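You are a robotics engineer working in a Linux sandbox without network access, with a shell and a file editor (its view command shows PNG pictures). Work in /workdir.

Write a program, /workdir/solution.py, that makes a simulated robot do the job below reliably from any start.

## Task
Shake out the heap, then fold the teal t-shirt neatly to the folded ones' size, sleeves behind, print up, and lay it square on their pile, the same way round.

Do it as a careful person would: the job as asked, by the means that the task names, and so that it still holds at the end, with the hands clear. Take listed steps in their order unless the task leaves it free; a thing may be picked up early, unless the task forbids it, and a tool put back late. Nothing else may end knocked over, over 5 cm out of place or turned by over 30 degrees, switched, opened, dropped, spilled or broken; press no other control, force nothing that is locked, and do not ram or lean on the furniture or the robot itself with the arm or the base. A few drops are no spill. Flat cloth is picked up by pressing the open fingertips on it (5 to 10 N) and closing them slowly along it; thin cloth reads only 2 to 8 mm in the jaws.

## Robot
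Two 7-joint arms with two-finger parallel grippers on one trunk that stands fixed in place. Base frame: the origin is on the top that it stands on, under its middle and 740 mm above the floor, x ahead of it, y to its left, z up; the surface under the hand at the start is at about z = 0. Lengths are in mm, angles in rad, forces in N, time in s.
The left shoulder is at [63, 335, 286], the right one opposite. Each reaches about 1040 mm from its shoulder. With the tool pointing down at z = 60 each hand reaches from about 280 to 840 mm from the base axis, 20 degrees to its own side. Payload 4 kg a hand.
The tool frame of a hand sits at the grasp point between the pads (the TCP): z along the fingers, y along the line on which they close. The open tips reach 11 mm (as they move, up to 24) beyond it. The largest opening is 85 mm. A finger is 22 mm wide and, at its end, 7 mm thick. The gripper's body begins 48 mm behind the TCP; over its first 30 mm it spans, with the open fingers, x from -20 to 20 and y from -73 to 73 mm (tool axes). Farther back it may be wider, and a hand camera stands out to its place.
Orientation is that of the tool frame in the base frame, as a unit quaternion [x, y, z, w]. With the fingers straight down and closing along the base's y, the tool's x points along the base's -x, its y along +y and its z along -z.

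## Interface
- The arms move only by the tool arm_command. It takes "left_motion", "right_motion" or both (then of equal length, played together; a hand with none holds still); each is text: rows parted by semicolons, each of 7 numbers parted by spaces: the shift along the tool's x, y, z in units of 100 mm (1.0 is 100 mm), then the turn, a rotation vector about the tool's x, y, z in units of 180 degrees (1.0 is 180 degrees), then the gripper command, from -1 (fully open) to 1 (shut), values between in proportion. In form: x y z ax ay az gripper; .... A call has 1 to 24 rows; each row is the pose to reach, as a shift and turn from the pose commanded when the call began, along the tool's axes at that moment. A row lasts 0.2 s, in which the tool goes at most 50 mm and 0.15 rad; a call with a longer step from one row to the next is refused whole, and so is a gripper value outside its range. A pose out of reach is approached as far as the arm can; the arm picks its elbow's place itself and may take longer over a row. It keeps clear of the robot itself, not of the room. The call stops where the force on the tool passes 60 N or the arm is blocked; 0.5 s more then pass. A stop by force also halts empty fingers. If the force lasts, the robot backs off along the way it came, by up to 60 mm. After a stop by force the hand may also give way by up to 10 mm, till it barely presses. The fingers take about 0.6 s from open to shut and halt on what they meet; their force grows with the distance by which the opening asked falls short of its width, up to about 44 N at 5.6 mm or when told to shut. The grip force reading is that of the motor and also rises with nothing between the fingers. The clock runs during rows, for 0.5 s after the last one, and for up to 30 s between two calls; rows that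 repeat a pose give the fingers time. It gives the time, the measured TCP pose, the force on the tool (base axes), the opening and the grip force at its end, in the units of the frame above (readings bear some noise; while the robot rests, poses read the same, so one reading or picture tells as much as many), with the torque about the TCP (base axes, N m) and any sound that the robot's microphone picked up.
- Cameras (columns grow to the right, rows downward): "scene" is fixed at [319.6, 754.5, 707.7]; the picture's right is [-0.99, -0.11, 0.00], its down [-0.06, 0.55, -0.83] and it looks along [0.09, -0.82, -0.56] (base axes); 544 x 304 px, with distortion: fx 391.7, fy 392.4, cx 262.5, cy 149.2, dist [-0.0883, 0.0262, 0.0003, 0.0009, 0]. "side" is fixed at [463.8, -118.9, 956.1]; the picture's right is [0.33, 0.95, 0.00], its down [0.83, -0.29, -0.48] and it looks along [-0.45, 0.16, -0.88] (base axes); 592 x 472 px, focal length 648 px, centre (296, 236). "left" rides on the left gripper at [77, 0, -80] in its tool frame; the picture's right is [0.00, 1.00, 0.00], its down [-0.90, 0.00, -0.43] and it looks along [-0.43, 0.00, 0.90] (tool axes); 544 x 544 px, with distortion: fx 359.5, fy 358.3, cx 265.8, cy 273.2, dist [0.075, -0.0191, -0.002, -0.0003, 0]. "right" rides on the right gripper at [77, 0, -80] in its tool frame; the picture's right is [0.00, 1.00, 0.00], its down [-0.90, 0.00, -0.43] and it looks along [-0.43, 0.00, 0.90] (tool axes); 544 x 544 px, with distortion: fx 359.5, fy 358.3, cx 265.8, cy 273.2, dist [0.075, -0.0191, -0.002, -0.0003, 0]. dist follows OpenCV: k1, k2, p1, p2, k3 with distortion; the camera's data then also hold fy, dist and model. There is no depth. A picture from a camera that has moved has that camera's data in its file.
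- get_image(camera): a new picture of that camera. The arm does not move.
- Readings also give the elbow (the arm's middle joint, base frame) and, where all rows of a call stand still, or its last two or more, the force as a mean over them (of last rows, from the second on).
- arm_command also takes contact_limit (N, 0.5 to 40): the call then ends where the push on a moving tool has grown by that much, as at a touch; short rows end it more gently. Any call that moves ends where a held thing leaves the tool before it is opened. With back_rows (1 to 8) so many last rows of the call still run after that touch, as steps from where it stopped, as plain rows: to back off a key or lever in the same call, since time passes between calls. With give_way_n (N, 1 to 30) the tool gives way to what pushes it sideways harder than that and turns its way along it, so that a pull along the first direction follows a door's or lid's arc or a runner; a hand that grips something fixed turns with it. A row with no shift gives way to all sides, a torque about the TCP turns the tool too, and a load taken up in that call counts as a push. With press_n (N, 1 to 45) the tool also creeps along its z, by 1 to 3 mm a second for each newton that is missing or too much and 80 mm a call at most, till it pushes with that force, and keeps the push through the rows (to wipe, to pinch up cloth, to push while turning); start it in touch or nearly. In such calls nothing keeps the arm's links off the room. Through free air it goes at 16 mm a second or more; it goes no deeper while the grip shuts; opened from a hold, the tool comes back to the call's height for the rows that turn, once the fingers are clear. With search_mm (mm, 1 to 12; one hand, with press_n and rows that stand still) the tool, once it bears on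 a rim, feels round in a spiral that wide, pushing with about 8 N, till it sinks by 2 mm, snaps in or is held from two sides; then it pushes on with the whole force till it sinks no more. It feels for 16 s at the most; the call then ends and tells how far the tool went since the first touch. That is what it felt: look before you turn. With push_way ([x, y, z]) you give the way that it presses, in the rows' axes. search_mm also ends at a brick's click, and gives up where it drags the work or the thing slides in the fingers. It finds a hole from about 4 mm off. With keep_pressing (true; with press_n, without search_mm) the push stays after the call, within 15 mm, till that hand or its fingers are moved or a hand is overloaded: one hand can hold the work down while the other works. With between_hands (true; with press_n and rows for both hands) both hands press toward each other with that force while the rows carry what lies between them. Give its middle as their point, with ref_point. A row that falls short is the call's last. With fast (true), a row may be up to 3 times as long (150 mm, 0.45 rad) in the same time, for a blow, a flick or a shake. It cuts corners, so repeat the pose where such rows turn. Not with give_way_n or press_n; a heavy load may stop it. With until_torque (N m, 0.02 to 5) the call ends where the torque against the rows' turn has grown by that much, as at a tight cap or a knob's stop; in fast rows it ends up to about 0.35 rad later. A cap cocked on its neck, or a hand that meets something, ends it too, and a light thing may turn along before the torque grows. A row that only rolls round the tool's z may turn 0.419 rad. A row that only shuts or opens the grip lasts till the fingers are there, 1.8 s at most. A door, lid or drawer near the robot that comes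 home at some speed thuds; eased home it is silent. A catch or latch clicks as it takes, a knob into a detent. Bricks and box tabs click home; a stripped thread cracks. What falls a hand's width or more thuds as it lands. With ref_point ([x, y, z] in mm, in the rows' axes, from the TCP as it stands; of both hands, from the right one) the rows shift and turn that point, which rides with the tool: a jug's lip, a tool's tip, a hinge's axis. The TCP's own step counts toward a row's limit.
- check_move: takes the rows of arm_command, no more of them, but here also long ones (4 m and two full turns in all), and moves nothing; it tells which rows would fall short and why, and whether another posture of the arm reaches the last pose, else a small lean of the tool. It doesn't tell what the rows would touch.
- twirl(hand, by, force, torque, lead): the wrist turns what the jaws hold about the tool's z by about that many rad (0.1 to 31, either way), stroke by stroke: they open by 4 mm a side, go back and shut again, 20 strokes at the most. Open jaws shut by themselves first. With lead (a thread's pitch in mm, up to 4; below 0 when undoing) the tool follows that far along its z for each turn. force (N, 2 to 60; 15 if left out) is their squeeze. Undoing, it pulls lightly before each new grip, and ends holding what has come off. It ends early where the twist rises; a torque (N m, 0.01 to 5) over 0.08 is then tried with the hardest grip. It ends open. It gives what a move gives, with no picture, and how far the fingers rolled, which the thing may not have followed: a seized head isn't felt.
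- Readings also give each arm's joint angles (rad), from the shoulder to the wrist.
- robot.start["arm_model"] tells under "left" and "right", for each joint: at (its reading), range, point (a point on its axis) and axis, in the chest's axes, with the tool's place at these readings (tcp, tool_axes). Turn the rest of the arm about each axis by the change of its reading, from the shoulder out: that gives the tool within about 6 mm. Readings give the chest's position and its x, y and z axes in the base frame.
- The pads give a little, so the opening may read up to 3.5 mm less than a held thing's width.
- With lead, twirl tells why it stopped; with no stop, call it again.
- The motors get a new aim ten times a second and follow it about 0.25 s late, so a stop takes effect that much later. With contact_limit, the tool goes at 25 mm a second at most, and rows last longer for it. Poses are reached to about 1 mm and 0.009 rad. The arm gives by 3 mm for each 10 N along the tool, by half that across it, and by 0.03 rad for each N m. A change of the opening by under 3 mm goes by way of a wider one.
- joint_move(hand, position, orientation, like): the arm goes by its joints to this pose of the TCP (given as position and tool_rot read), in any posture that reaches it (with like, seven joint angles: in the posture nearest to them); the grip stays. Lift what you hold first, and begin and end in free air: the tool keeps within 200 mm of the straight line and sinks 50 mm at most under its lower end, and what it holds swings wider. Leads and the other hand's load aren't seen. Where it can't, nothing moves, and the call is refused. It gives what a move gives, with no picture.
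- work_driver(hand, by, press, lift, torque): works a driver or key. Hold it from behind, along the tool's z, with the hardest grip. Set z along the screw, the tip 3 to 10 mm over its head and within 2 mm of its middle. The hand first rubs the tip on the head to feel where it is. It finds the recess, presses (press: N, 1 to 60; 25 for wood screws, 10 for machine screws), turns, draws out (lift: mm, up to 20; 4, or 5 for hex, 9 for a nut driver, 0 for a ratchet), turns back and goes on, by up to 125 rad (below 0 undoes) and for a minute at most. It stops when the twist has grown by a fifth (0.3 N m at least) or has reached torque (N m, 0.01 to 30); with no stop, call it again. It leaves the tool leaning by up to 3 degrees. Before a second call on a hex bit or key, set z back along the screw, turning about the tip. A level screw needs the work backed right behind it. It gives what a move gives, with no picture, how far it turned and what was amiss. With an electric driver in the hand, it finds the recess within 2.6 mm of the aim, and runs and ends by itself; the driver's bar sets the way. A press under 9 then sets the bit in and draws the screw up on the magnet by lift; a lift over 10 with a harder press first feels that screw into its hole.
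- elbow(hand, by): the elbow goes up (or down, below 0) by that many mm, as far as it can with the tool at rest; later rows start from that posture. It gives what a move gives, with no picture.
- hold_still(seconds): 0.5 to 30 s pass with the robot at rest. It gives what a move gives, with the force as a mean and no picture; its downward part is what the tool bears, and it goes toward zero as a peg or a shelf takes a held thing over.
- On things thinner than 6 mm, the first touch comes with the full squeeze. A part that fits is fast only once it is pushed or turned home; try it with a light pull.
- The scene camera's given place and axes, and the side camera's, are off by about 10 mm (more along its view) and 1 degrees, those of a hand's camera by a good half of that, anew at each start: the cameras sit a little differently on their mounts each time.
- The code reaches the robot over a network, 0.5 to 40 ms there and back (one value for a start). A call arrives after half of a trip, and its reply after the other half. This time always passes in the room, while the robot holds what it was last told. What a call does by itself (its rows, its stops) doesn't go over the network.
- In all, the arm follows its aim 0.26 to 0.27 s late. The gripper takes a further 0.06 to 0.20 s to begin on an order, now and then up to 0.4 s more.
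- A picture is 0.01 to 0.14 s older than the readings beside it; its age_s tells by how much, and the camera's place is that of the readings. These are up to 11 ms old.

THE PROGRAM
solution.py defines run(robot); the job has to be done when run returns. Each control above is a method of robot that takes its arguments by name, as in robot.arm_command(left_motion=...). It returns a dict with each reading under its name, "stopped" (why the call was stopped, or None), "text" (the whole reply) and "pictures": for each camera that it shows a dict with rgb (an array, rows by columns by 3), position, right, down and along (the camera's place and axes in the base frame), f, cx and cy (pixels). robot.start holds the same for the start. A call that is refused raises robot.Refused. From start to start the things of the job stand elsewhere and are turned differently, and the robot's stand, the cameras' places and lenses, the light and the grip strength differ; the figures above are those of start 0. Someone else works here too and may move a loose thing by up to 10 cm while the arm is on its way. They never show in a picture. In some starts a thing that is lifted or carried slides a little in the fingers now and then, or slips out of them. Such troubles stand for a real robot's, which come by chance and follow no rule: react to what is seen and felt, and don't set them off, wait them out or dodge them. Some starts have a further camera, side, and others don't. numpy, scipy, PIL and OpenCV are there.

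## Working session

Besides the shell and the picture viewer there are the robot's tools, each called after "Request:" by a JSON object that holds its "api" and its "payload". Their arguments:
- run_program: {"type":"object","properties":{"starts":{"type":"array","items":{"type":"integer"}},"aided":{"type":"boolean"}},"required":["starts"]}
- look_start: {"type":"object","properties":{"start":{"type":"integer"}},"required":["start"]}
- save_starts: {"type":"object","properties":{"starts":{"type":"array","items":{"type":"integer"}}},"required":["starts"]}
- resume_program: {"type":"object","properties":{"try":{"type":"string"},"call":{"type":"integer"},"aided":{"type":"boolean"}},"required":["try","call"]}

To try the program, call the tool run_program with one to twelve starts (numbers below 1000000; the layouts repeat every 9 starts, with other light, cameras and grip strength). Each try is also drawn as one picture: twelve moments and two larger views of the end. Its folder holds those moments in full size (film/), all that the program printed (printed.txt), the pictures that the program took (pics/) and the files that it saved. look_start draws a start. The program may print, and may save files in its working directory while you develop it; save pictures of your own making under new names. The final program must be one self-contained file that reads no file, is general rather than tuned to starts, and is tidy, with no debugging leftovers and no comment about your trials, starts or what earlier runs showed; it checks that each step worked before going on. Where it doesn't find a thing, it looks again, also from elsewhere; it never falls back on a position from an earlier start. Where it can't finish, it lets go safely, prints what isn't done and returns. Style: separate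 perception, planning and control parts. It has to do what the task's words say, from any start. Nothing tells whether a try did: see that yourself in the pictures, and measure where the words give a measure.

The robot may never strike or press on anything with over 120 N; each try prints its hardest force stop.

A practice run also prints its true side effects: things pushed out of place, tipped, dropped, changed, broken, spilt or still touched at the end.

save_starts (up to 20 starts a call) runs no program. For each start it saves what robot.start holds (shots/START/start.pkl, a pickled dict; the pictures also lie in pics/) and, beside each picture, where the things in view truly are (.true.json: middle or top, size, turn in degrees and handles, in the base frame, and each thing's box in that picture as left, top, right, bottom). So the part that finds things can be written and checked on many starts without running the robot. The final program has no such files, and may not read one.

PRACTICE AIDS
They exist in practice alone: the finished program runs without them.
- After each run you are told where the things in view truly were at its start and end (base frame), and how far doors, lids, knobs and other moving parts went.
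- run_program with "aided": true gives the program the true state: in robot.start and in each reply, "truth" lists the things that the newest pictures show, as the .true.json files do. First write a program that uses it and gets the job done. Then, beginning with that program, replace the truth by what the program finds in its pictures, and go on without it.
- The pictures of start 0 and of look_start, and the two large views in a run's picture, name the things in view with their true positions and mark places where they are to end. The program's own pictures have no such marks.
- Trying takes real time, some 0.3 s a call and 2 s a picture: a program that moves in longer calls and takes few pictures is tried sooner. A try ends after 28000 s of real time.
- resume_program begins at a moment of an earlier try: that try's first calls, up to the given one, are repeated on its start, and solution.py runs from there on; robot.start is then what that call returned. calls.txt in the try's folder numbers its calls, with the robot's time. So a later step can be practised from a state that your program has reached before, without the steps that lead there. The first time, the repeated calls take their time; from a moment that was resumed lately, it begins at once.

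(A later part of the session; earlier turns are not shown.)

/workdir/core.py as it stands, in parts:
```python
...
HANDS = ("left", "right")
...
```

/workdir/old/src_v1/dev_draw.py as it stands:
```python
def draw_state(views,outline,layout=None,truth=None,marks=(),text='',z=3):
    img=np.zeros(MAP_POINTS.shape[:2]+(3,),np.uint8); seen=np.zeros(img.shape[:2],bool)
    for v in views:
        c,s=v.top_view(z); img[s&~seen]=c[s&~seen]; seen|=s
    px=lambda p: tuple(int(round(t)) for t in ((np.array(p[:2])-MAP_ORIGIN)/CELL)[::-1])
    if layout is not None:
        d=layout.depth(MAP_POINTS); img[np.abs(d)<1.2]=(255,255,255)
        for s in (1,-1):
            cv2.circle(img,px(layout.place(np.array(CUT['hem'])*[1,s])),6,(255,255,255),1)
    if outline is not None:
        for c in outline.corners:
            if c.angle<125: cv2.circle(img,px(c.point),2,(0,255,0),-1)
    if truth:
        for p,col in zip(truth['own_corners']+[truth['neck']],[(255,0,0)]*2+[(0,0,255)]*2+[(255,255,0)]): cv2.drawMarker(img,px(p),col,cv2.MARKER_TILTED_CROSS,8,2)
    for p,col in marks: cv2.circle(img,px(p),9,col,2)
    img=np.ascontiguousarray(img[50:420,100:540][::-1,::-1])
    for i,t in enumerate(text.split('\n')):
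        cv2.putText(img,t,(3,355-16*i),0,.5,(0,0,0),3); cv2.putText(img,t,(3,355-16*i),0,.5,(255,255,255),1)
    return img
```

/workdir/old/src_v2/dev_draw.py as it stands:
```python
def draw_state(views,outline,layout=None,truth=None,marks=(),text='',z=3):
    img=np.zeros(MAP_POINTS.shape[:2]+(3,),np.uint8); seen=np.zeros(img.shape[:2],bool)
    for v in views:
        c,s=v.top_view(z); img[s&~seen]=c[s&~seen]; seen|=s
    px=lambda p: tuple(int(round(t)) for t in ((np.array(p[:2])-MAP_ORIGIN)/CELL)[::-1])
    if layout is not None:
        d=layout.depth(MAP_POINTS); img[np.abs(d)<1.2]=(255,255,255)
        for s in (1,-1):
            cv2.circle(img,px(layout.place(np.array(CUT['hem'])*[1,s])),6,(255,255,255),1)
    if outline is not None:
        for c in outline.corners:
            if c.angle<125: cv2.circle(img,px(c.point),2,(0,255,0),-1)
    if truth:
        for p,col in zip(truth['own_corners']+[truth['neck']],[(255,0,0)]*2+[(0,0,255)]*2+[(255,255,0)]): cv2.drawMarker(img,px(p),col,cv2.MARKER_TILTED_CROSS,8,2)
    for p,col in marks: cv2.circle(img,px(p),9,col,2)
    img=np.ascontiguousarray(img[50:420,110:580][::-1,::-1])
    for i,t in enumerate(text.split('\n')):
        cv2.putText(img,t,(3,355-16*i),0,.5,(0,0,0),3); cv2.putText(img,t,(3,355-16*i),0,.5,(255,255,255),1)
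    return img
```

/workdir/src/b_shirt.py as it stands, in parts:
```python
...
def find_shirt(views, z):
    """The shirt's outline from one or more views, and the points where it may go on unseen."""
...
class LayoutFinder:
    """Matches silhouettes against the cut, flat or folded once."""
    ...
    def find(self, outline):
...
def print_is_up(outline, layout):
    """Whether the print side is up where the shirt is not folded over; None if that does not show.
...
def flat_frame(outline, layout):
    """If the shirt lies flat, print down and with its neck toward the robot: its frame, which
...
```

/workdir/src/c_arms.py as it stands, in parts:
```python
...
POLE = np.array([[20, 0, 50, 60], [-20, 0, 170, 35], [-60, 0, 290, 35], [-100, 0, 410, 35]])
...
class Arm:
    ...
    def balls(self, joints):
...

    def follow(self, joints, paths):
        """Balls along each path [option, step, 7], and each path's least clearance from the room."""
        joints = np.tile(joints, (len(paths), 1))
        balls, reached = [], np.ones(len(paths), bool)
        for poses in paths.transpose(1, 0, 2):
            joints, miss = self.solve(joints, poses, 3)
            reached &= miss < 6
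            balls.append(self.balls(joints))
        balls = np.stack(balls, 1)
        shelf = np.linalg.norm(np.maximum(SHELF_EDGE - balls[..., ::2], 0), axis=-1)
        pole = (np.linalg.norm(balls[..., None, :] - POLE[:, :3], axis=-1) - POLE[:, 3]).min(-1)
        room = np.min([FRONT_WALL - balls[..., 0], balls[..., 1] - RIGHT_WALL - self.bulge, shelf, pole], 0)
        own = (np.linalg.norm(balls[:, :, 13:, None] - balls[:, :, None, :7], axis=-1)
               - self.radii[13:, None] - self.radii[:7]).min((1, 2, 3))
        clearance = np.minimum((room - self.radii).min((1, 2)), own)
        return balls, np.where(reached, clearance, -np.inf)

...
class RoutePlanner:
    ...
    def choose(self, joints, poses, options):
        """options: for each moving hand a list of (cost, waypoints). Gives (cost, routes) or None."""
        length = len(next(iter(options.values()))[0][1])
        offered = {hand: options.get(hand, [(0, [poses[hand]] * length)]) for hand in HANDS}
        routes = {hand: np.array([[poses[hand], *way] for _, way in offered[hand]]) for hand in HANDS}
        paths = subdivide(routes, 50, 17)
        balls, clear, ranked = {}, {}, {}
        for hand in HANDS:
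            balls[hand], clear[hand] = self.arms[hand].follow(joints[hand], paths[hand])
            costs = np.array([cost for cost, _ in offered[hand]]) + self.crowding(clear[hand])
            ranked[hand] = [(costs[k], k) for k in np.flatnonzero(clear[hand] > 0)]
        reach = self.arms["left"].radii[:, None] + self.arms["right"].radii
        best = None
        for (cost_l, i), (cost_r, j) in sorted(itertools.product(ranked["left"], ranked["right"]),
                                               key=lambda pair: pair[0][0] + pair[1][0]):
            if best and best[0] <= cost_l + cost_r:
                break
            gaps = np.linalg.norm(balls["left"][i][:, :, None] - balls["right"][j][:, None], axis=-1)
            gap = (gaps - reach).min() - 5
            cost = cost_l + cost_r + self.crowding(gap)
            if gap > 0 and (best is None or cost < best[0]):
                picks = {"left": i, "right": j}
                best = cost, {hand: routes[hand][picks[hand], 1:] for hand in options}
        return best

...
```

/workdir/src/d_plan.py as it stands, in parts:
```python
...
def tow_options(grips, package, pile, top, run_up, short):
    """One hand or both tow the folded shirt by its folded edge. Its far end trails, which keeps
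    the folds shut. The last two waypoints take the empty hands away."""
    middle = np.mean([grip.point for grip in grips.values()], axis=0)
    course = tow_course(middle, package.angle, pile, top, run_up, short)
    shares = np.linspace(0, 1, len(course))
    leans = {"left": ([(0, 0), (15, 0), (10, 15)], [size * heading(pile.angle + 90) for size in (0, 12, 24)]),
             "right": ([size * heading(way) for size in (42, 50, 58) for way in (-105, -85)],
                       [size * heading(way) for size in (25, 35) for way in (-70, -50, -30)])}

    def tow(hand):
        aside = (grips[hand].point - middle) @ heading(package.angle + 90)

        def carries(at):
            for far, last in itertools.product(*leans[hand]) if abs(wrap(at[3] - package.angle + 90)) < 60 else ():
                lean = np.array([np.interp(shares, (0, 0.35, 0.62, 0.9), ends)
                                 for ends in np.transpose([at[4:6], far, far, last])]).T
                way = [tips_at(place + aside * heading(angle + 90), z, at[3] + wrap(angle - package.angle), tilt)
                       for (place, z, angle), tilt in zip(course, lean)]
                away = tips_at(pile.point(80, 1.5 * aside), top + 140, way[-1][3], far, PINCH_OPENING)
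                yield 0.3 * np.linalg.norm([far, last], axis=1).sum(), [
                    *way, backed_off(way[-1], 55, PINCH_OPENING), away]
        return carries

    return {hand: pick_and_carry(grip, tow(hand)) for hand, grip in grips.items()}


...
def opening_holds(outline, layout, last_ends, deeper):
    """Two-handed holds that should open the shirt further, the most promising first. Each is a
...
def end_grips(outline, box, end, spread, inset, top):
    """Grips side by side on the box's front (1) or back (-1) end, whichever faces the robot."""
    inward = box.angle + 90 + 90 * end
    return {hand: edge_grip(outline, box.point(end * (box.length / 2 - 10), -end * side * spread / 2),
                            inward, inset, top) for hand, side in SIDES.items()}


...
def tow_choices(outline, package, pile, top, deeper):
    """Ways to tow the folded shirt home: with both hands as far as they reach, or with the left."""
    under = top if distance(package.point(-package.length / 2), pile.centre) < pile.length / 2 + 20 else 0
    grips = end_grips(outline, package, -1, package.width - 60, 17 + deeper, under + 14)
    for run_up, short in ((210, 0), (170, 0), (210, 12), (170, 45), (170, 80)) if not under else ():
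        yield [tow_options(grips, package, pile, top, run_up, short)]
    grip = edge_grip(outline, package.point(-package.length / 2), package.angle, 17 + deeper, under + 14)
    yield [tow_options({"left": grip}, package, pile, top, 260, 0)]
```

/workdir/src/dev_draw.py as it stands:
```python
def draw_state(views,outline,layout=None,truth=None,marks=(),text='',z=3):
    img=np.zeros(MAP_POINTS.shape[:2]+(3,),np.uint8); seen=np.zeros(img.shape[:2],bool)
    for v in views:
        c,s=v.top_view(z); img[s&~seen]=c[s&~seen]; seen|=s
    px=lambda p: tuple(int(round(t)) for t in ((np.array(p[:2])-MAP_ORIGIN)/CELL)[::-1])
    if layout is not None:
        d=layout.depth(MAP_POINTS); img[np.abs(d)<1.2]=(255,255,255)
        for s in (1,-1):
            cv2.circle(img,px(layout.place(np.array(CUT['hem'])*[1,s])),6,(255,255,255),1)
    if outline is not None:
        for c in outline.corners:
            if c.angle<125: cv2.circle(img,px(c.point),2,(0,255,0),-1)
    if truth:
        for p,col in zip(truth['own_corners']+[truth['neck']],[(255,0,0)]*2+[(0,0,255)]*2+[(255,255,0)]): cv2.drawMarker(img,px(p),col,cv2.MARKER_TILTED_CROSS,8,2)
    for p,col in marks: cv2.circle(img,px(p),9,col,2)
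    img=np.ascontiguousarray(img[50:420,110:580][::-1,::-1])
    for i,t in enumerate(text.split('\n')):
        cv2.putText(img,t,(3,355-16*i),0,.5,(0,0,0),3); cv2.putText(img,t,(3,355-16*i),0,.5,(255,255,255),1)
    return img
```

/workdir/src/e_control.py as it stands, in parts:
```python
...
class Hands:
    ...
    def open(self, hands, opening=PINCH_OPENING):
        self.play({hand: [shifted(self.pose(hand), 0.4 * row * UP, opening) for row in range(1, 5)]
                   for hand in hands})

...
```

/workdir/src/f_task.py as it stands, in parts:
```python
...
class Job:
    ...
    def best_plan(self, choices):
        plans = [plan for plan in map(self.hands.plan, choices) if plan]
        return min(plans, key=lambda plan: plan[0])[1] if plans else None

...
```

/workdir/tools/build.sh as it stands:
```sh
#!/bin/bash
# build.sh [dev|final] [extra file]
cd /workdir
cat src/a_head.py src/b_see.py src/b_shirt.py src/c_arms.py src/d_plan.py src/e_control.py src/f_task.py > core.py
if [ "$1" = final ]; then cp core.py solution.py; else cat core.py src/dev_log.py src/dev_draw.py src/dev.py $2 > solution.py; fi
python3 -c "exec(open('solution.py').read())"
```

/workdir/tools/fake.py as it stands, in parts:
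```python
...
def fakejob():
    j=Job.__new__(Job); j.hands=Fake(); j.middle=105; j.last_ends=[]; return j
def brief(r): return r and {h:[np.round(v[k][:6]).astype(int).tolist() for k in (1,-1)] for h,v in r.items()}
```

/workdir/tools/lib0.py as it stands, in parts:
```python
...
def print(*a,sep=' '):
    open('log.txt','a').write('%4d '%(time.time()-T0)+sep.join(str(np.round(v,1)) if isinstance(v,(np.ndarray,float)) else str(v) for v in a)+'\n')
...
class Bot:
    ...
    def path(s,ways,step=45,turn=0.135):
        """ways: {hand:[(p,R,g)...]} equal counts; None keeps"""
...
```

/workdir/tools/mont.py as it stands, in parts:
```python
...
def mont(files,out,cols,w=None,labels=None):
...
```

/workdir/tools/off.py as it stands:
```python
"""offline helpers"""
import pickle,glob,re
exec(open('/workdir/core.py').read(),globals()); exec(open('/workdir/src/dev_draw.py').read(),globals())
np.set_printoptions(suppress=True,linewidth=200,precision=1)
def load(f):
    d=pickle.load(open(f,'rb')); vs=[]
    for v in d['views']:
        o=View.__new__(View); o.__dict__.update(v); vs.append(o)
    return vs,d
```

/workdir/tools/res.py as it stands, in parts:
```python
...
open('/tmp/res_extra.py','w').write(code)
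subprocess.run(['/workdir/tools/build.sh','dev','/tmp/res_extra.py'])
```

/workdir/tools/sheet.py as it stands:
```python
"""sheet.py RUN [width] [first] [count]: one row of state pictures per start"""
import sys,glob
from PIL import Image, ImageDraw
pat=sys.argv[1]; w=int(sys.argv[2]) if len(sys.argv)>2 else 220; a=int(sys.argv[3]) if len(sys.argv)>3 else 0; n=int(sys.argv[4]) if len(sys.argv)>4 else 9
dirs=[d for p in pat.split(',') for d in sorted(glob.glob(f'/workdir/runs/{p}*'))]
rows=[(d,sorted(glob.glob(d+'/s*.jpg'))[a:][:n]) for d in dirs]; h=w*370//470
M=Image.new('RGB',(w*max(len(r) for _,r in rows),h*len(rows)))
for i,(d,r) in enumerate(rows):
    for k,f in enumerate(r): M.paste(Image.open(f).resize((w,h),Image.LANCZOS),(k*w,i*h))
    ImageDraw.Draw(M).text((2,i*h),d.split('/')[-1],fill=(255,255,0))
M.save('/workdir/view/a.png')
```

```bash
cd /workdir && python3 - <<'E'
p='src/c_arms.py'; s=open(p).read()
s=s.replace('''    def follow(self, joints, paths):
        """Balls along each path [option, step, 7], and each path's least clearance from the room."""''','''    def follow(self, joints, paths, fixtures):
        """Balls along each path [option, step, 7], and each path's least clearance from the room
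        and from the fixtures, which are balls too."""''')
s=s.replace('''        pole = (np.linalg.norm(balls[..., None, :] - POLE[:, :3], axis=-1) - POLE[:, 3]).min(-1)
''','''        fixed = (np.linalg.norm(balls[..., None, :] - fixtures[:, :3], axis=-1) - fixtures[:, 3]).min(-1)
''').replace("shelf, pole], 0)","shelf, fixed], 0)")
s=s.replace('''        for hand in HANDS:
            balls[hand], clear[hand] = self.arms[hand].follow(joints[hand], paths[hand])
''','''        for hand, other in (HANDS, HANDS[::-1]):
            column = np.c_[self.arms[other].balls(joints[other][None])[0, :4], [55] * 4]
            balls[hand], clear[hand] = self.arms[hand].follow(joints[hand], paths[hand], np.r_[POLE, column])
''')
open(p,'w').write(s)
p='src/d_plan.py'; s=open(p).read()
s=s.replace('''    grips = end_grips(outline, package, -1, package.width - 60, 17 + deeper, under + 14)
    for run_up, short in ((210, 0), (170, 0), (210, 12), (170, 45), (170, 80)) if not under else ():
        yield [tow_options(grips, package, pile, top, run_up, short)]
''','''    for short, spread, run_up in itertools.product((0, 10, 45, 90), (130, 105), (210, 170)) if not under else ():
        grips = end_grips(outline, package, -1, spread, 17 + deeper, 14)
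        yield [tow_options(grips, package, pile, top, run_up, short)]
''').replace("for size in (25, 35) for way in (-70, -50, -30)","for size in (25, 37) for way in (-55, -30, -5)")
open(p,'w').write(s)
E
tools/build.sh dev; sed -i 's/^    print(.   one-handed.*$//' /tmp/t4.py; python3 /tmp/t4.py | grep -v left
```

```text
Box(centre=array([505.7, 113.2]), angle=np.float64(-5.580840927497665), length=np.float64(221.754098295532), width=np.float64(194.66828991723986))
[171. 536.] 21 choice 0 1.4
   right [[408, 57, 48, -96, 0, 0], [330, 533, 140, -89, -11, -41], [117, 435, 77, -69, 32, -18], [275, 457, 200, -69, -11, -41]]
[200. 532.] 11 choice 0 0.6
   right [[408, 57, 48, -96, 0, 0], [360, 500, 140, -99, -11, -41], [131, 443, 77, -79, 32, -18], [293, 435, 200, -79, -11, -41]]
[184. 535.] 28 choice 0 0.6
   right [[408, 57, 48, -96, 0, 0], [340, 553, 140, -82, -11, -41], [145, 427, 77, -62, 32, -18], [296, 471, 200, -62, -11, -41]]
[127. 532.] 21 choice 8 5.1
   right [[408, 57, 48, -96, 0, 0], [287, 531, 140, -89, -11, -41], [117, 447, 77, -69, 32, -18], [233, 455, 200, -69, -11, -41]]
[141. 524.] 16 choice 6 5.7
   right [[408, 59, 46, -96, -3, -26], [302, 520, 140, -94, -11, -41], [82, 445, 80, -74, 22, -12], [235, 455, 200, -74, -11, -41]]
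[117. 516.] 15 choice 8 5.7
   right [[408, 57, 48, -96, 0, 0], [278, 496, 140, -95, -11, -41], [96, 436, 80, -75, 22, -12], [215, 427, 200, -75, -11, -41]]
[154. 532.] 16 choice 2 2.8
   right [[408, 63, 47, -96, -2, -18], [315, 527, 140, -94, -11, -41], [86, 450, 80, -74, 22, -12], [249, 462, 200, -74, -11, -41]]
[159. 524.] 8 choice 0 2.1
   right [[408, 57, 48, -96, 0, 0], [323, 485, 140, -102, 4, -42], [83, 441, 80, -82, 22, -12], [254, 423, 200, -82, 4, -42]]
[149. 542.] 10 choice 0 0.8
   right [[407, 50, 47, -96, -2, -18], [314, 509, 140, -100, 4, -42], [80, 453, 77, -80, 32, -18], [247, 444, 200, -80, 4, -42]]
[172. 535.] 20 choice 0 1.1
   right [[408, 53, 48, -96, -1, -10], [331, 531, 140, -90, -11, -41], [118, 434, 77, -70, 32, -18], [276, 455, 200, -70, -11, -41]]
[[ 82. 533. 168. -80.  -2.  10.  30.]
 [ 84. 519.  90. -80.  -2.  10.  30.]
 [ 84. 519.  91. -80.  -2.  10.   0.]
 [ 69. 517. 100. -82.   9.  15.   0.]
 [ 49. 514.  95. -82.   8.  14.   0.]
 [ 25. 510.  81. -82.  -2.  12.   0.]
 [ 23. 521. 135. -82.  -2.  12.  30.]
 [203. 536. 205. -82.  10.  15.  30.]]
[True, True, True, True, True]
```

```bash
cd /workdir && cat > /tmp/t5.py <<'E'
exec(open('/workdir/tools/off.py').read()); exec(open('/workdir/tools/fake.py').read())
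F=LayoutFinder(); j=fakejob(); ims=[]
for f in sorted(glob.glob('/workdir/runs/011_start*/s*.pkl')):
    vs,d=load(f); o,_=find_shirt(vs,3)
    if o.cover<0.5: continue
    L=F.find(o); fr=flat_frame(o,L); marks=[]; txt=f[18:-4]+' up %s'%print_is_up(o,L)
    t=time.process_time()
    if fr: txt+=' FLAT'
    else:
        ends=[p[:2] for p in (d.get('last_ends') or [])]
        for k,ways in enumerate(opening_holds(o,L,ends,0)):
            r=j.best_plan(map(lift_options,ways))
            if r: marks=[(v[1],(255,0,255) if h=='left' else (255,160,0)) for h,v in r.items()]; txt+=' k%d n%d %.0fs'%(k,len(ways),time.process_time()-t); break
    ims.append(draw_state(vs,o,L,d['truth'],marks,txt)[:,60:420])
import sys; sys.path.insert(0,'/workdir/tools'); from mont import mont
mont(ims,'/workdir/view/a.png',8,240,[' ']*len(ims)); print(len(ims))
E
python3 /tmp/t5.py
```

```text
35
```

View /workdir/view/a.png

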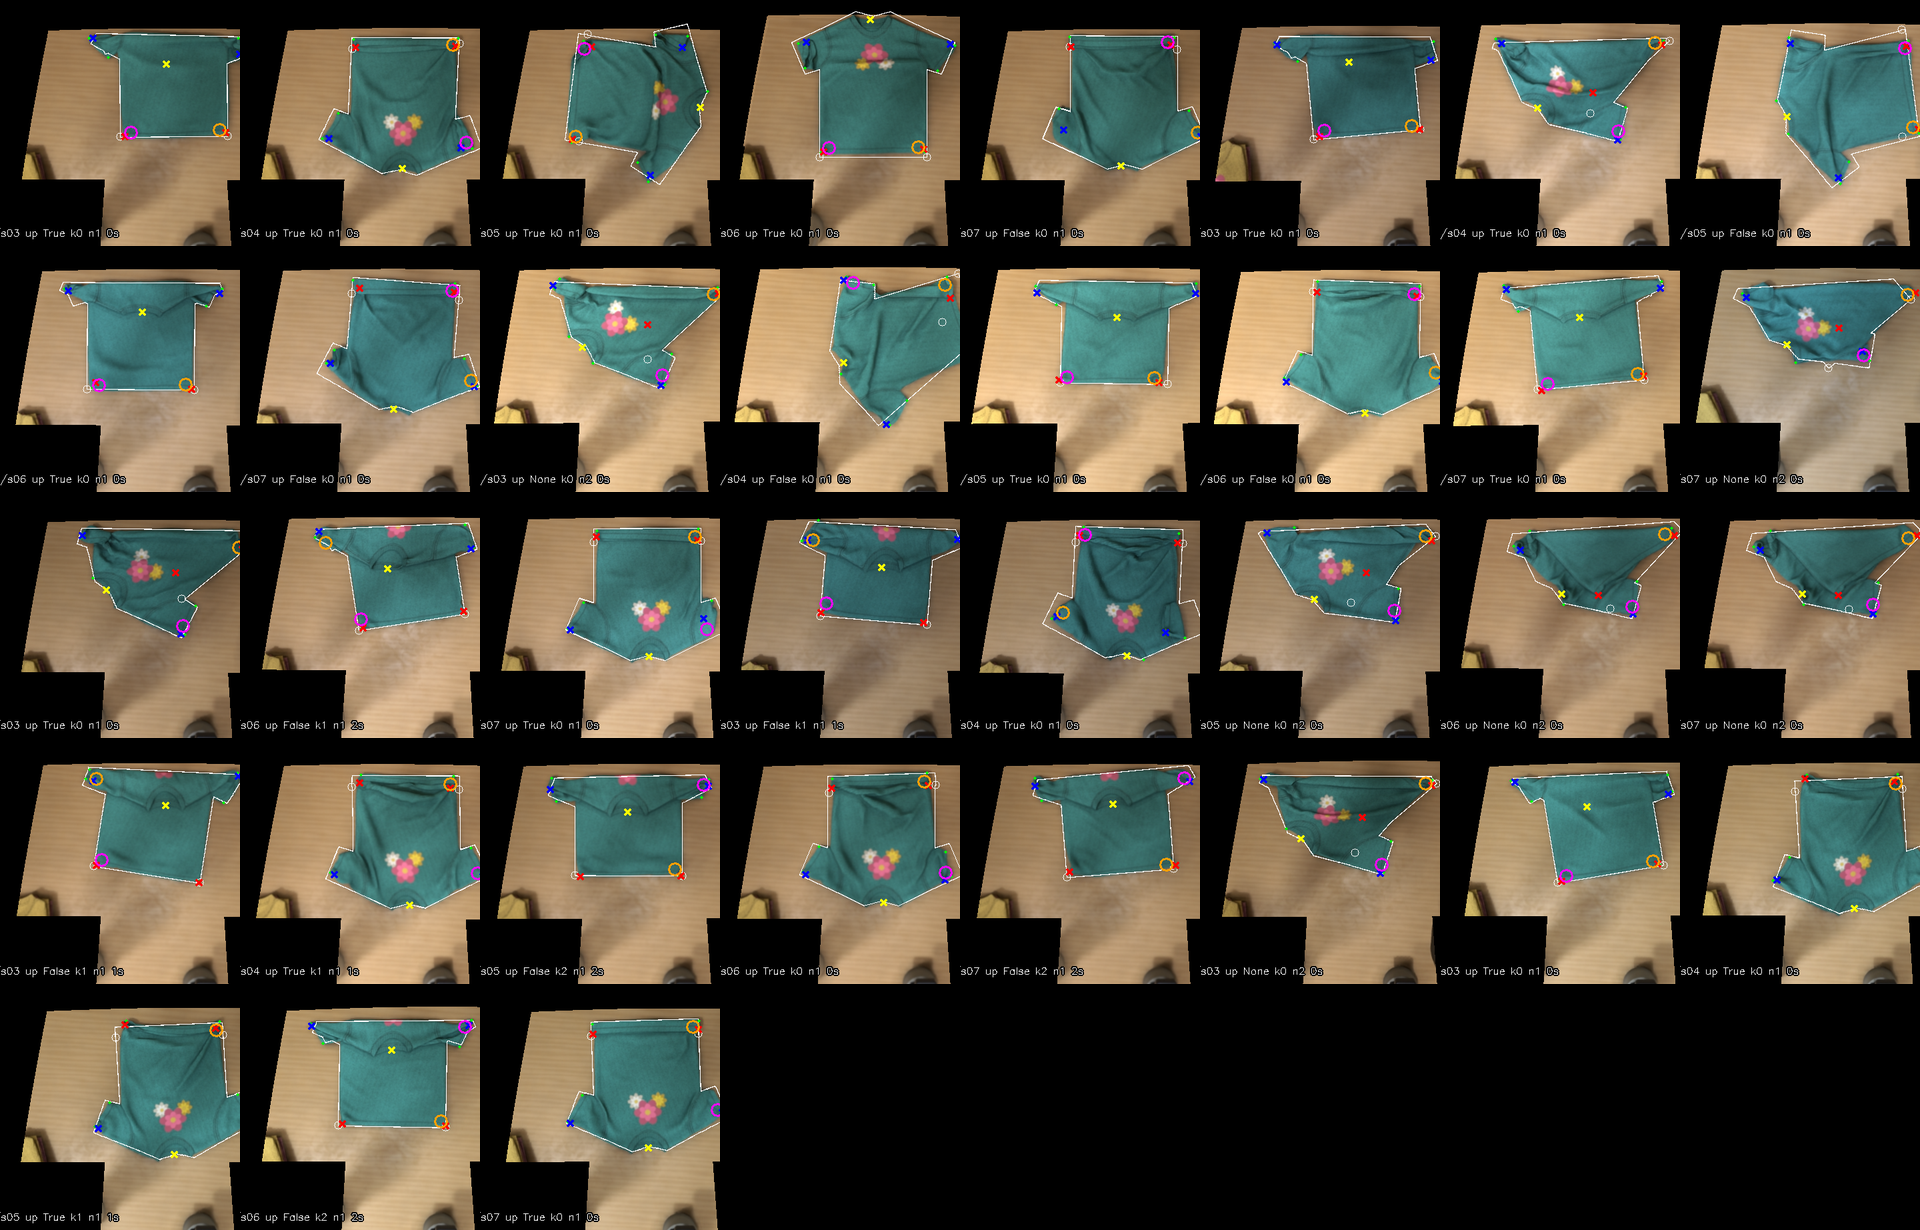

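```bash
cd /workdir && cp -r src old/src_v3 && tools/build.sh dev
```

```text
(no output)
```

Request:
{"api": "run_program", "payload": {"starts": [18,19,20,21,22,23,24,25,26,27,28,29], "aided": true}}

```text
start 18: the program ran to its end; ended at 439 s after 158 calls; force stops 0; side effects: none; picture: runs/027_start18/film.png
truly, at the start (base frame, mm): teal t-shirt middle [204.0, 22.0, 32.0], its own corners (two of the hem, then the upper outer ends) [[200.0, 101.0, 1.0], [209.0, 29.0, 1.0], [106.0, -27.0, 1.0], [281.0, 77.0, 1.0]], the middle of its top edge [182.0, -62.0, 5.0], 20% lying open; shirt basket middle [361.0, -305.0, 25.0], turned 178.0 degrees
truly, at the end (base frame, mm): teal t-shirt middle [169.0, 526.0, 54.0], its own corners (two of the hem, then the upper outer ends) [[253.0, 568.0, 54.0], [260.0, 518.0, 55.0], [211.0, 561.0, 51.0], [195.0, 526.0, 58.0]], the middle of its top edge [263.0, 572.0, 48.0], 27% lying open; shirt basket middle [361.0, -305.0, 25.0], turned 178.0 degrees; folded yellow t-shirt middle [166.0, 532.0, 31.0], turned -71.0 degrees; folded pink t-shirt middle [170.0, 539.0, 10.0], turned -73.0 degrees

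start 19: the program ran to its end; ended at 555 s after 200 calls; force stops 0; side effects: none; picture: runs/027_start19/film.png
truly, at the start (base frame, mm): teal t-shirt middle [204.0, 22.0, 32.0], its own corners (two of the hem, then the upper outer ends) [[200.0, 101.0, 1.0], [209.0, 29.0, 1.0], [106.0, -27.0, 1.0], [281.0, 77.0, 1.0]], the middle of its top edge [182.0, -62.0, 5.0], 20% lying open; shirt basket middle [394.0, -295.0, 25.0], turned -169.0 degrees
truly, at the end (base frame, mm): teal t-shirt middle [511.0, 156.0, 9.0], its own corners (two of the hem, then the upper outer ends) [[422.0, -13.0, 2.0], [551.0, -83.0, 3.0], [426.0, 222.0, 29.0], [420.0, 305.0, 2.0]], the middle of its top edge [627.0, 339.0, 12.0], 62% lying open; shirt basket middle [394.0, -295.0, 25.0], turned -169.0 degrees

start 20: the program ran to its end; ended at 543 s after 200 calls; force stops 0; side effects: none; picture: runs/027_start20/film.png
truly, at the start (base frame, mm): teal t-shirt middle [204.0, 22.0, 32.0], its own corners (two of the hem, then the upper outer ends) [[200.0, 101.0, 1.0], [209.0, 29.0, 1.0], [106.0, -27.0, 1.0], [281.0, 77.0, 1.0]], the middle of its top edge [182.0, -62.0, 5.0], 20% lying open; shirt basket middle [372.0, -285.0, 25.0], turned 166.0 degrees
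truly, at the end (base frame, mm): teal t-shirt middle [411.0, 109.0, 4.0], its own corners (two of the hem, then the upper outer ends) [[632.0, -42.0, 20.0], [634.0, 264.0, 13.0], [340.0, 288.0, 1.0], [304.0, -120.0, 2.0]], the middle of its top edge [216.0, 107.0, 2.0], 93% lying open; shirt basket middle [372.0, -285.0, 25.0], turned 166.0 degrees

start 21: the program ran to its end; ended at 550 s after 203 calls; force stops 0; side effects: none; picture: runs/027_start21/film.png
truly, at the start (base frame, mm): teal t-shirt middle [186.0, 28.0, 32.0], its own corners (two of the hem, then the upper outer ends) [[190.0, -51.0, 1.0], [181.0, 21.0, 1.0], [284.0, 78.0, 1.0], [109.0, -27.0, 1.0]], the middle of its top edge [208.0, 112.0, 5.0], 20% lying open; shirt basket middle [342.0, -279.0, 25.0], turned 168.0 degrees
truly, at the end (base frame, mm): teal t-shirt middle [520.0, 173.0, 10.0], its own corners (two of the hem, then the upper outer ends) [[590.0, 396.0, 2.0], [454.0, 241.0, 23.0], [618.0, -49.0, 16.0], [398.0, 282.0, 5.0]], the middle of its top edge [418.0, 37.0, 4.0], 53% lying open; shirt basket middle [342.0, -279.0, 25.0], turned 168.0 degrees

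start 22: the program ran to its end; ended at 523 s after 187 calls; force stops 0; side effects: none; picture: runs/027_start22/film.png
truly, at the start (base frame, mm): teal t-shirt middle [186.0, 28.0, 32.0], its own corners (two of the hem, then the upper outer ends) [[190.0, -51.0, 1.0], [181.0, 21.0, 1.0], [284.0, 77.0, 1.0], [109.0, -27.0, 1.0]], the middle of its top edge [208.0, 112.0, 5.0], 20% lying open; shirt basket middle [344.0, -294.0, 25.0], turned 173.0 degrees
truly, at the end (base frame, mm): teal t-shirt middle [396.0, 135.0, 8.0], its own corners (two of the hem, then the upper outer ends) [[624.0, 236.0, 2.0], [590.0, 29.0, 2.0], [282.0, -3.0, 8.0], [328.0, 307.0, 1.0]], the middle of its top edge [209.0, 144.0, 2.0], 81% lying open; shirt basket middle [344.0, -294.0, 25.0], turned 173.0 degrees

start 23: the program ran to its end; ended at 564 s after 214 calls; force stops 0; side effects: none; picture: runs/027_start23/film.png
truly, at the start (base frame, mm): teal t-shirt middle [186.0, 28.0, 32.0], its own corners (two of the hem, then the upper outer ends) [[190.0, -51.0, 1.0], [181.0, 21.0, 1.0], [284.0, 77.0, 1.0], [109.0, -27.0, 1.0]], the middle of its top edge [208.0, 112.0, 5.0], 20% lying open; shirt basket middle [379.0, -313.0, 25.0], turned -176.0 degrees
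truly, at the end (base frame, mm): teal t-shirt middle [434.0, 90.0, 9.0], its own corners (two of the hem, then the upper outer ends) [[640.0, 149.0, 40.0], [656.0, 14.0, 12.0], [329.0, 108.0, 27.0], [333.0, 31.0, 20.0]], the middle of its top edge [239.0, 63.0, 2.0], 51% lying open; shirt basket middle [379.0, -313.0, 25.0], turned -176.0 degrees

start 24: the program ran to its end; ended at 534 s after 192 calls; force stops 0; side effects: none; picture: runs/027_start24/film.png
truly, at the start (base frame, mm): teal t-shirt middle [204.0, 22.0, 32.0], its own corners (two of the hem, then the upper outer ends) [[200.0, 101.0, 1.0], [209.0, 29.0, 1.0], [106.0, -27.0, 1.0], [281.0, 77.0, 1.0]], the middle of its top edge [182.0, -62.0, 5.0], 20% lying open; shirt basket middle [338.0, -310.0, 25.0], turned 179.0 degrees
truly, at the end (base frame, mm): teal t-shirt middle [145.0, 529.0, 56.0], its own corners (two of the hem, then the upper outer ends) [[201.0, 612.0, 47.0], [239.0, 520.0, 56.0], [160.0, 450.0, 61.0], [172.0, 582.0, 57.0]], the middle of its top edge [252.0, 525.0, 46.0], 26% lying open; shirt basket middle [338.0, -310.0, 25.0], turned 179.0 degrees; folded yellow t-shirt middle [152.0, 529.0, 31.0], turned -75.0 degrees; folded pink t-shirt middle [154.0, 539.0, 10.0], turned -78.0 degrees

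start 25: the program ran to its end; ended at 558 s after 208 calls; force stops 0; side effects: none; picture: runs/027_start25/film.png
truly, at the start (base frame, mm): teal t-shirt middle [186.0, 28.0, 32.0], its own corners (two of the hem, then the upper outer ends) [[190.0, -51.0, 1.0], [181.0, 21.0, 1.0], [284.0, 78.0, 1.0], [109.0, -27.0, 1.0]], the middle of its top edge [208.0, 112.0, 5.0], 20% lying open; shirt basket middle [374.0, -313.0, 25.0], turned -177.0 degrees
truly, at the end (base frame, mm): teal t-shirt middle [415.0, 100.0, 4.0], its own corners (two of the hem, then the upper outer ends) [[637.0, 260.0, 6.0], [619.0, -45.0, 10.0], [302.0, -122.0, 17.0], [295.0, 328.0, 6.0]], the middle of its top edge [212.0, 87.0, 2.0], 94% lying open; shirt basket middle [374.0, -313.0, 25.0], turned -177.0 degrees

start 26: the program ran to its end; ended at 530 s after 197 calls; force stops 0; side effects: none; picture: runs/027_start26/film.png
truly, at the start (base frame, mm): teal t-shirt middle [204.0, 22.0, 32.0], its own corners (two of the hem, then the upper outer ends) [[200.0, 101.0, 1.0], [209.0, 29.0, 1.0], [106.0, -27.0, 1.0], [281.0, 77.0, 1.0]], the middle of its top edge [182.0, -62.0, 5.0], 20% lying open; shirt basket middle [337.0, -283.0, 25.0], turned 173.0 degrees
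truly, at the end (base frame, mm): teal t-shirt middle [432.0, 152.0, 8.0], its own corners (two of the hem, then the upper outer ends) [[579.0, -52.0, 4.0], [335.0, -38.0, 2.0], [274.0, 193.0, 1.0], [633.0, 276.0, 18.0]], the middle of its top edge [401.0, 322.0, 4.0], 83% lying open; shirt basket middle [345.0, -284.0, 25.0], turned 175.0 degrees

start 27: the program ran to its end; ended at 321 s after 111 calls; force stops 0; side effects: none; picture: runs/027_start27/film.png
truly, at the start (base frame, mm): teal t-shirt middle [204.0, 22.0, 32.0], its own corners (two of the hem, then the upper outer ends) [[200.0, 101.0, 1.0], [209.0, 29.0, 1.0], [106.0, -27.0, 1.0], [281.0, 77.0, 1.0]], the middle of its top edge [182.0, -62.0, 5.0], 20% lying open; shirt basket middle [361.0, -305.0, 25.0], turned 178.0 degrees
truly, at the end (base frame, mm): teal t-shirt middle [160.0, 526.0, 55.0], its own corners (two of the hem, then the upper outer ends) [[237.0, 584.0, 48.0], [250.0, 544.0, 54.0], [182.0, 465.0, 51.0], [194.0, 522.0, 72.0]], the middle of its top edge [272.0, 534.0, 54.0], 26% lying open; shirt basket middle [361.0, -305.0, 25.0], turned 178.0 degrees; folded yellow t-shirt middle [173.0, 534.0, 31.0], turned -71.0 degrees; folded pink t-shirt middle [172.0, 540.0, 10.0], turned -73.0 degrees

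start 28: the program ran to its end; ended at 526 s after 186 calls; force stops 0; side effects: none; picture: runs/027_start28/film.png
truly, at the start (base frame, mm): teal t-shirt middle [204.0, 22.0, 32.0], its own corners (two of the hem, then the upper outer ends) [[200.0, 101.0, 1.0], [209.0, 29.0, 1.0], [106.0, -27.0, 1.0], [281.0, 77.0, 1.0]], the middle of its top edge [182.0, -62.0, 5.0], 20% lying open; shirt basket middle [394.0, -295.0, 25.0], turned -169.0 degrees
truly, at the end (base frame, mm): teal t-shirt middle [191.0, 524.0, 54.0], its own corners (two of the hem, then the upper outer ends) [[281.0, 548.0, 55.0], [289.0, 535.0, 52.0], [192.0, 532.0, 46.0], [232.0, 495.0, 58.0]], the middle of its top edge [304.0, 531.0, 61.0], 26% lying open; shirt basket middle [394.0, -295.0, 25.0], turned -169.0 degrees; folded yellow t-shirt middle [201.0, 529.0, 31.0], turned -80.0 degrees; folded pink t-shirt middle [203.0, 539.0, 10.0], turned -83.0 degrees

start 29: the program ran to its end; ended at 544 s after 197 calls; force stops 0; side effects: none; picture: runs/027_start29/film.png
truly, at the start (base frame, mm): teal t-shirt middle [204.0, 22.0, 32.0], its own corners (two of the hem, then the upper outer ends) [[200.0, 101.0, 1.0], [209.0, 29.0, 1.0], [106.0, -27.0, 1.0], [281.0, 77.0, 1.0]], the middle of its top edge [182.0, -62.0, 5.0], 20% lying open; shirt basket middle [372.0, -285.0, 25.0], turned 166.0 degrees
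truly, at the end (base frame, mm): teal t-shirt middle [560.0, 138.0, 14.0], its own corners (two of the hem, then the upper outer ends) [[443.0, 249.0, 20.0], [563.0, 383.0, 2.0], [530.0, 109.0, 27.0], [558.0, -57.0, 19.0]], the middle of its top edge [561.0, 18.0, 16.0], 43% lying open; shirt basket middle [372.0, -285.0, 25.0], turned 166.0 degrees
```

```bash
cd /workdir; python3 tools/sheet.py 027_start18,027_start19,027_start20,027_start21,027_start22,027_start23 235 1 8; cp view/a.png view/b.png;  python3 tools/sheet.py 027_start18,027_start19,027_start20,027_start21,027_start22,027_start23 235 9 8; cp view/a.png view/c.png; for d in runs/027_*; do echo == $d $(tail -1 $d/log.txt | cut -c1-20); grep -E "TROUBLE|FLAT|neat|MOVED|CRASH|REFUSED|play|ELBOW" $d/log.txt | cut -c1-150; done
```

```text
== runs/027_start18 3815 END 438.8 {'nam
 538   play ['contact_limit'] stopped in row 6 (left hand): the held thing left the tool; the commanded pose is now the measured one | stopped in row 
 556 TROUBLE the cloth slipped out of the jaws
 918   play ['contact_limit'] stopped in row 7 (left hand): the held thing left the tool; the commanded pose is now the measured one | stopped in row 
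 926 TROUBLE the cloth slipped out of the jaws
2412 FLAT [614.9, 125.4] 181.6 317.3
2781   neat True fill 0.99 stray 4 flower None off [69.1, -469.9] 160.1
2958   ELBOW [217.0, -337.5, 676.5] [440.9, -159.7, 240.5, -180.0, 0.0, 0.2, 30.0]
2970   neat True fill 0.97 stray 4 flower [12.5, 16.8] off [156.6, -509.6] -20.2
3814 MOVED folded yellow t-shirt [174.0, 535.0, 31.0] [166.0, 532.0, 31.0]
3815   neat True fill 0.97 stray 9 flower [4.5, 15.8] off [-1.9, -8.4] -6.1
== runs/027_start19 4626 END 555.4 {'nam
1170   ELBOW [223.2, -351.2, 674.1] [436.2, -158.4, 234.6, -180.2, -0.2, -0.2, 30.0]
2183 FLAT [618.8, 114.7] 180.7 311.7
2522   neat True fill 0.99 stray 13 flower None off [120.7, -448.9] 167.3
2706   neat False fill 0.99 stray 8 flower [31.5, 14.1] off [165.3, -468.1] -12.1
2706   neat False fill 0.96 stray 7 flower [19.2, -1.3] off [164.6, -467.0] -104.3
2706 TROUBLE the shirt is not folded neatly
2985 TROUBLE a pinch caught no cloth
3714 TROUBLE the cloth slipped out of the jaws
== runs/027_start20 4625 END 543.2 {'nam
 957   ELBOW [226.7, -354.3, 673.8] [438.8, -159.0, 239.8, -180.1, -0.2, 0.3, 30.0]
1901 FLAT [620.4, 122.0] 184.8 314.7
2257   neat True fill 0.98 stray 2 flower None off [-8.6, -495.9] 156.5
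2499   neat True fill 0.95 stray 2 flower [29.2, 12.2] off [37.0, -519.9] -23.1
2499   neat False fill 0.95 stray 7 flower [28.5, 4.9] off [34.5, -519.9] -117.1
2499 TROUBLE the shirt is not folded neatly
2621   play [] stopped in row 13 (left hand): the held thing left the tool; the commanded pose is now the measured one | stopped in row 13 (left hand)
2621 TROUBLE stopped in row 13 (left hand): the held thing left the tool; the commanded pose is now the measured one
3255   play [] stopped in row 6 (right hand): the arm was blocked (upper arm on something outside); the commanded pose is now the measured one | the r
3255   ELBOW [104.9, -389.9, 699.5] [225.0, -69.5, 480.9, -273.0, -0.8, -7.8, 0.0]
3255 TROUBLE stopped in row 6 (right hand): the arm was blocked (upper arm on something outside); the commanded pose is now the measured one
3351   play [] None | the right upper arm leant on something, up to 15 N | stops so far: 1
3351   ELBOW [104.9, -389.9, 699.5] [225.5, -70.4, 481.6, -273.0, -0.9, -7.7, 30.0]
3379   play ['fast'] None | stops so far: 1
3385   play ['fast'] None | stops so far: 1
3427   play ['contact_limit'] None | stops so far: 1
3585   play ['press_n'] None | stops so far: 1
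3661   play [] None | stops so far: 1
3715   play ['fast'] None | stops so far: 1
3759   play [] None | stops so far: 1
3777   play [] None | stops so far: 1
3785   play [] None | stops so far: 1
3793   play ['fast'] None | stops so far: 1
3801   play ['fast'] None | stops so far: 1
3813   play ['contact_limit'] None | stops so far: 1
3996   play ['press_n'] None | stops so far: 1
4043   play [] None | stops so far: 1
4067   play ['contact_limit'] stopped in row 5 (left hand): the force on the tool changed by as much as was asked; the commanded pose now lies on the 
4080   play [] None | stops so far: 1
4127   play ['fast'] None | stops so far: 1
4146   play [] None | stops so far: 1
4225   play [] None | stops so far: 1
4256   play [] None | stops so far: 1
4284   play [] None | stops so far: 1
4290   play [] None | stops so far: 1
4294   play ['fast'] None | stops so far: 1
4304   play ['fast'] None | stops so far: 1
4318   play ['contact_limit'] None | stops so far: 1
4462   play ['press_n'] None | stops so far: 1
4491   play [] None | stops so far: 1
4506   play ['contact_limit'] stopped in row 3 (left hand): the force on the tool changed by as much as was asked; the commanded pose now lies on the 
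4513   play [] None | stops so far: 1
4541   play ['fast'] None | stops so far: 1
4557   play [] None | stops so far: 1
4581   play [] None | stops so far: 1
4595   play [] None | stops so far: 1
4620   play [] None | stops so far: 1
4625   play [] None | stops so far: 1
== runs/027_start21 4498 END 550.2 {'nam
 914   ELBOW [222.5, -348.3, 674.8] [436.1, -157.8, 234.4, -180.2, -0.3, 0.0, 30.0]
1249 FLAT [620.3, 126.2] 181.0 317.3
1706   neat True fill 0.99 stray 1 flower None off [108.1, -488.7] 158.4
1929   neat True fill 0.96 stray 4 flower [13.7, -0.9] off [195.7, -522.1] -17.4
2363   neat True fill 0.97 stray 4 flower [11.1, -1.9] off [39.2, 2.6] 0.3
2502   neat True fill 0.97 stray 7 flower [-28.4, -1.7] off [12.2, 4.7] 3.2
2502   neat False fill 0.94 stray 4 flower [35.9, -49.0] off [13.8, 1.8] -83.4
2502 TROUBLE the shirt is not folded neatly
2622 TROUBLE a pinch caught no cloth
== runs/027_start22 4042 END 523.0 {'nam
1551 TROUBLE the cloth slipped out of the jaws
2491   ELBOW [224.2, -351.0, 672.9] [438.8, -155.3, 240.9, -180.1, 0.2, 0.1, 30.0]
3717 TROUBLE a pinch caught no cloth
== runs/027_start23 4863 END 563.5 {'nam
1584   ELBOW [163.6, -356.1, 694.4] [360.4, -134.2, 477.0, -89.0, 0.1, 0.4, 0.0]
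1595   ELBOW [165.2, -359.7, 694.6] [360.1, -130.9, 476.8, -89.0, 0.2, 0.5, 0.0]
1639   ELBOW [161.5, -355.9, 691.1] [359.3, -131.3, 476.8, -89.0, 0.1, 0.4, 0.0]
1640 TROUBLE the table is out of reach
1674   ELBOW [164.5, -355.2, 690.0] [360.1, -131.9, 478.8, -89.0, 0.1, 0.4, 30.0]
2233   ELBOW [224.8, -356.5, 670.5] [440.2, -160.6, 239.3, -179.7, -0.1, -0.1, 30.0]
3830   ELBOW [222.0, -349.1, 675.1] [440.4, -160.6, 239.9, -180.1, -0.3, 0.0, 30.0]
4562 FLAT [655.3, 121.9] 186.9 311.1
4860 TROUBLE a side did not stay folded in
== runs/027_start24 4221 END 534.0 {'nam
1019   ELBOW [222.4, -351.5, 672.4] [441.7, -161.2, 236.7, -180.3, -0.0, -0.3, 30.0]
1277   ELBOW [224.7, -357.2, 672.7] [439.8, -159.1, 239.1, -180.2, -0.5, -0.1, 30.0]
1711   ELBOW [226.2, -356.1, 670.5] [441.1, -161.2, 237.9, -179.8, 0.3, 0.2, 30.0]
2247 FLAT [612.6, 120.8] 181.3 318.3
2416   play [] the left hand fell short | left hand out of reach, approached as far as the arm can: row 6 (row 6: the arm would meet the other arm; sh
2416 TROUBLE the left hand fell short
2432   play [] the left hand fell short | left hand out of reach, approached as far as the arm can: row 2 (row 2: the arm would meet the other arm; sh
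2901 FLAT [612.5, 117.5] 177.6 292.0
3418   neat True fill 0.99 stray 6 flower None off [130.1, -459.3] 163.1
3702   ELBOW [217.9, -345.1, 675.5] [439.8, -161.9, 240.3, -180.3, 0.2, -0.2, 30.0]
3717   neat True fill 0.92 stray 1 flower [11.3, 4.7] off [189.9, -477.2] -12.7
4220 MOVED folded yellow t-shirt [156.0, 531.0, 31.0] [152.0, 529.0, 31.0]
4221   neat True fill 0.94 stray 2 flower [4.1, 1.4] off [-4.2, 2.8] 1.6
== runs/027_start25 4713 END 558.4 {'nam
3292   play ['contact_limit'] stopped in row 6 (left hand): the held thing left the tool; the commanded pose is now the measured one | stopped in row 
3325 TROUBLE the cloth slipped out of the jaws
== runs/027_start26 4550 END 529.6 {'nam
1051   ELBOW [220.8, -351.3, 674.2] [438.4, -160.3, 240.5, -179.8, -0.3, -0.0, 30.0]
1626   play ['contact_limit'] stopped in row 4 (left hand): the held thing left the tool; the commanded pose is now the measured one | stopped in row 
1632 TROUBLE the cloth slipped out of the jaws
2249   play ['contact_limit'] stopped in row 5 (left hand): the held thing left the tool; the commanded pose is now the measured one | stopped in row 
2255 TROUBLE the cloth slipped out of the jaws
2314   ELBOW [215.8, -337.0, 676.3] [438.1, -161.0, 238.5, -180.2, 0.1, 0.5, 30.0]
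4147 TROUBLE a pinch caught no cloth
4151 MOVED shirt basket [337.0, -283.0, 25.0] [345.0, -284.0, 25.0]
== runs/027_start27 2346 END 320.7 {'nam
 928   ELBOW [224.5, -347.8, 672.1] [440.6, -158.3, 243.3, -179.8, 0.3, 0.1, 30.0]
1160 FLAT [617.0, 120.4] 181.8 317.8
1608   neat True fill 0.96 stray 1 flower None off [77.3, -469.6] 159.5
1907   neat True fill 0.95 stray 2 flower [22.0, -0.1] off [122.2, -484.2] -19.3
2346   neat True fill 0.97 stray 2 flower [1.0, -2.0] off [-8.7, 0.2] -0.8
== runs/027_start28 4357 END 525.7 {'nam
 443   play ['contact_limit'] stopped in row 5 (left hand): the held thing left the tool; the commanded pose is now the measured one | stopped in row 
 453 TROUBLE the cloth slipped out of the jaws
1957 FLAT [612.7, 122.4] 177.7 311.6
2345   neat True fill 0.97 stray 3 flower None off [117.9, -428.6] 164.7
2348 TROUBLE the shoulder edge is out of reach
2657   ELBOW [224.7, -348.3, 673.6] [441.0, -159.5, 239.7, -179.7, -0.0, 0.2, 30.0]
2905   ELBOW [232.8, -357.6, 668.9] [444.3, -161.7, 237.5, -179.7, 0.5, 0.3, 30.0]
2914 FLAT [621.6, 114.7] 179.8 311.5
3427   neat True fill 0.99 stray 7 flower None off [129.3, -440.6] 165.5
3786   neat True fill 0.96 stray 2 flower [13.3, -1.1] off [166.9, -458.2] -16.7
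4357   neat True fill 0.96 stray 5 flower [-10.0, -4.7] off [-3.8, -6.3] -5.1
== runs/027_start29 4596 END 544.4 {'nam
 995   ELBOW [224.6, -351.1, 672.0] [440.3, -160.3, 240.5, -180.2, 0.1, 0.5, 30.0]
1195 FLAT [627.2, 110.7] 179.6 320.6
1706   neat True fill 0.99 stray 3 flower None off [9.1, -494.5] 150.7
1951   neat True fill 0.95 stray 2 flower [28.2, -10.2] off [82.5, -530.3] -24.9
1951   neat True fill 0.95 stray 2 flower [28.2, -10.2] off [82.5, -530.3] -24.9
1951 TROUBLE the shirt is not folded neatly
3146   ELBOW [223.5, -354.9, 673.1] [440.6, -159.1, 240.4, -179.8, -0.5, 0.3, 30.0]
```

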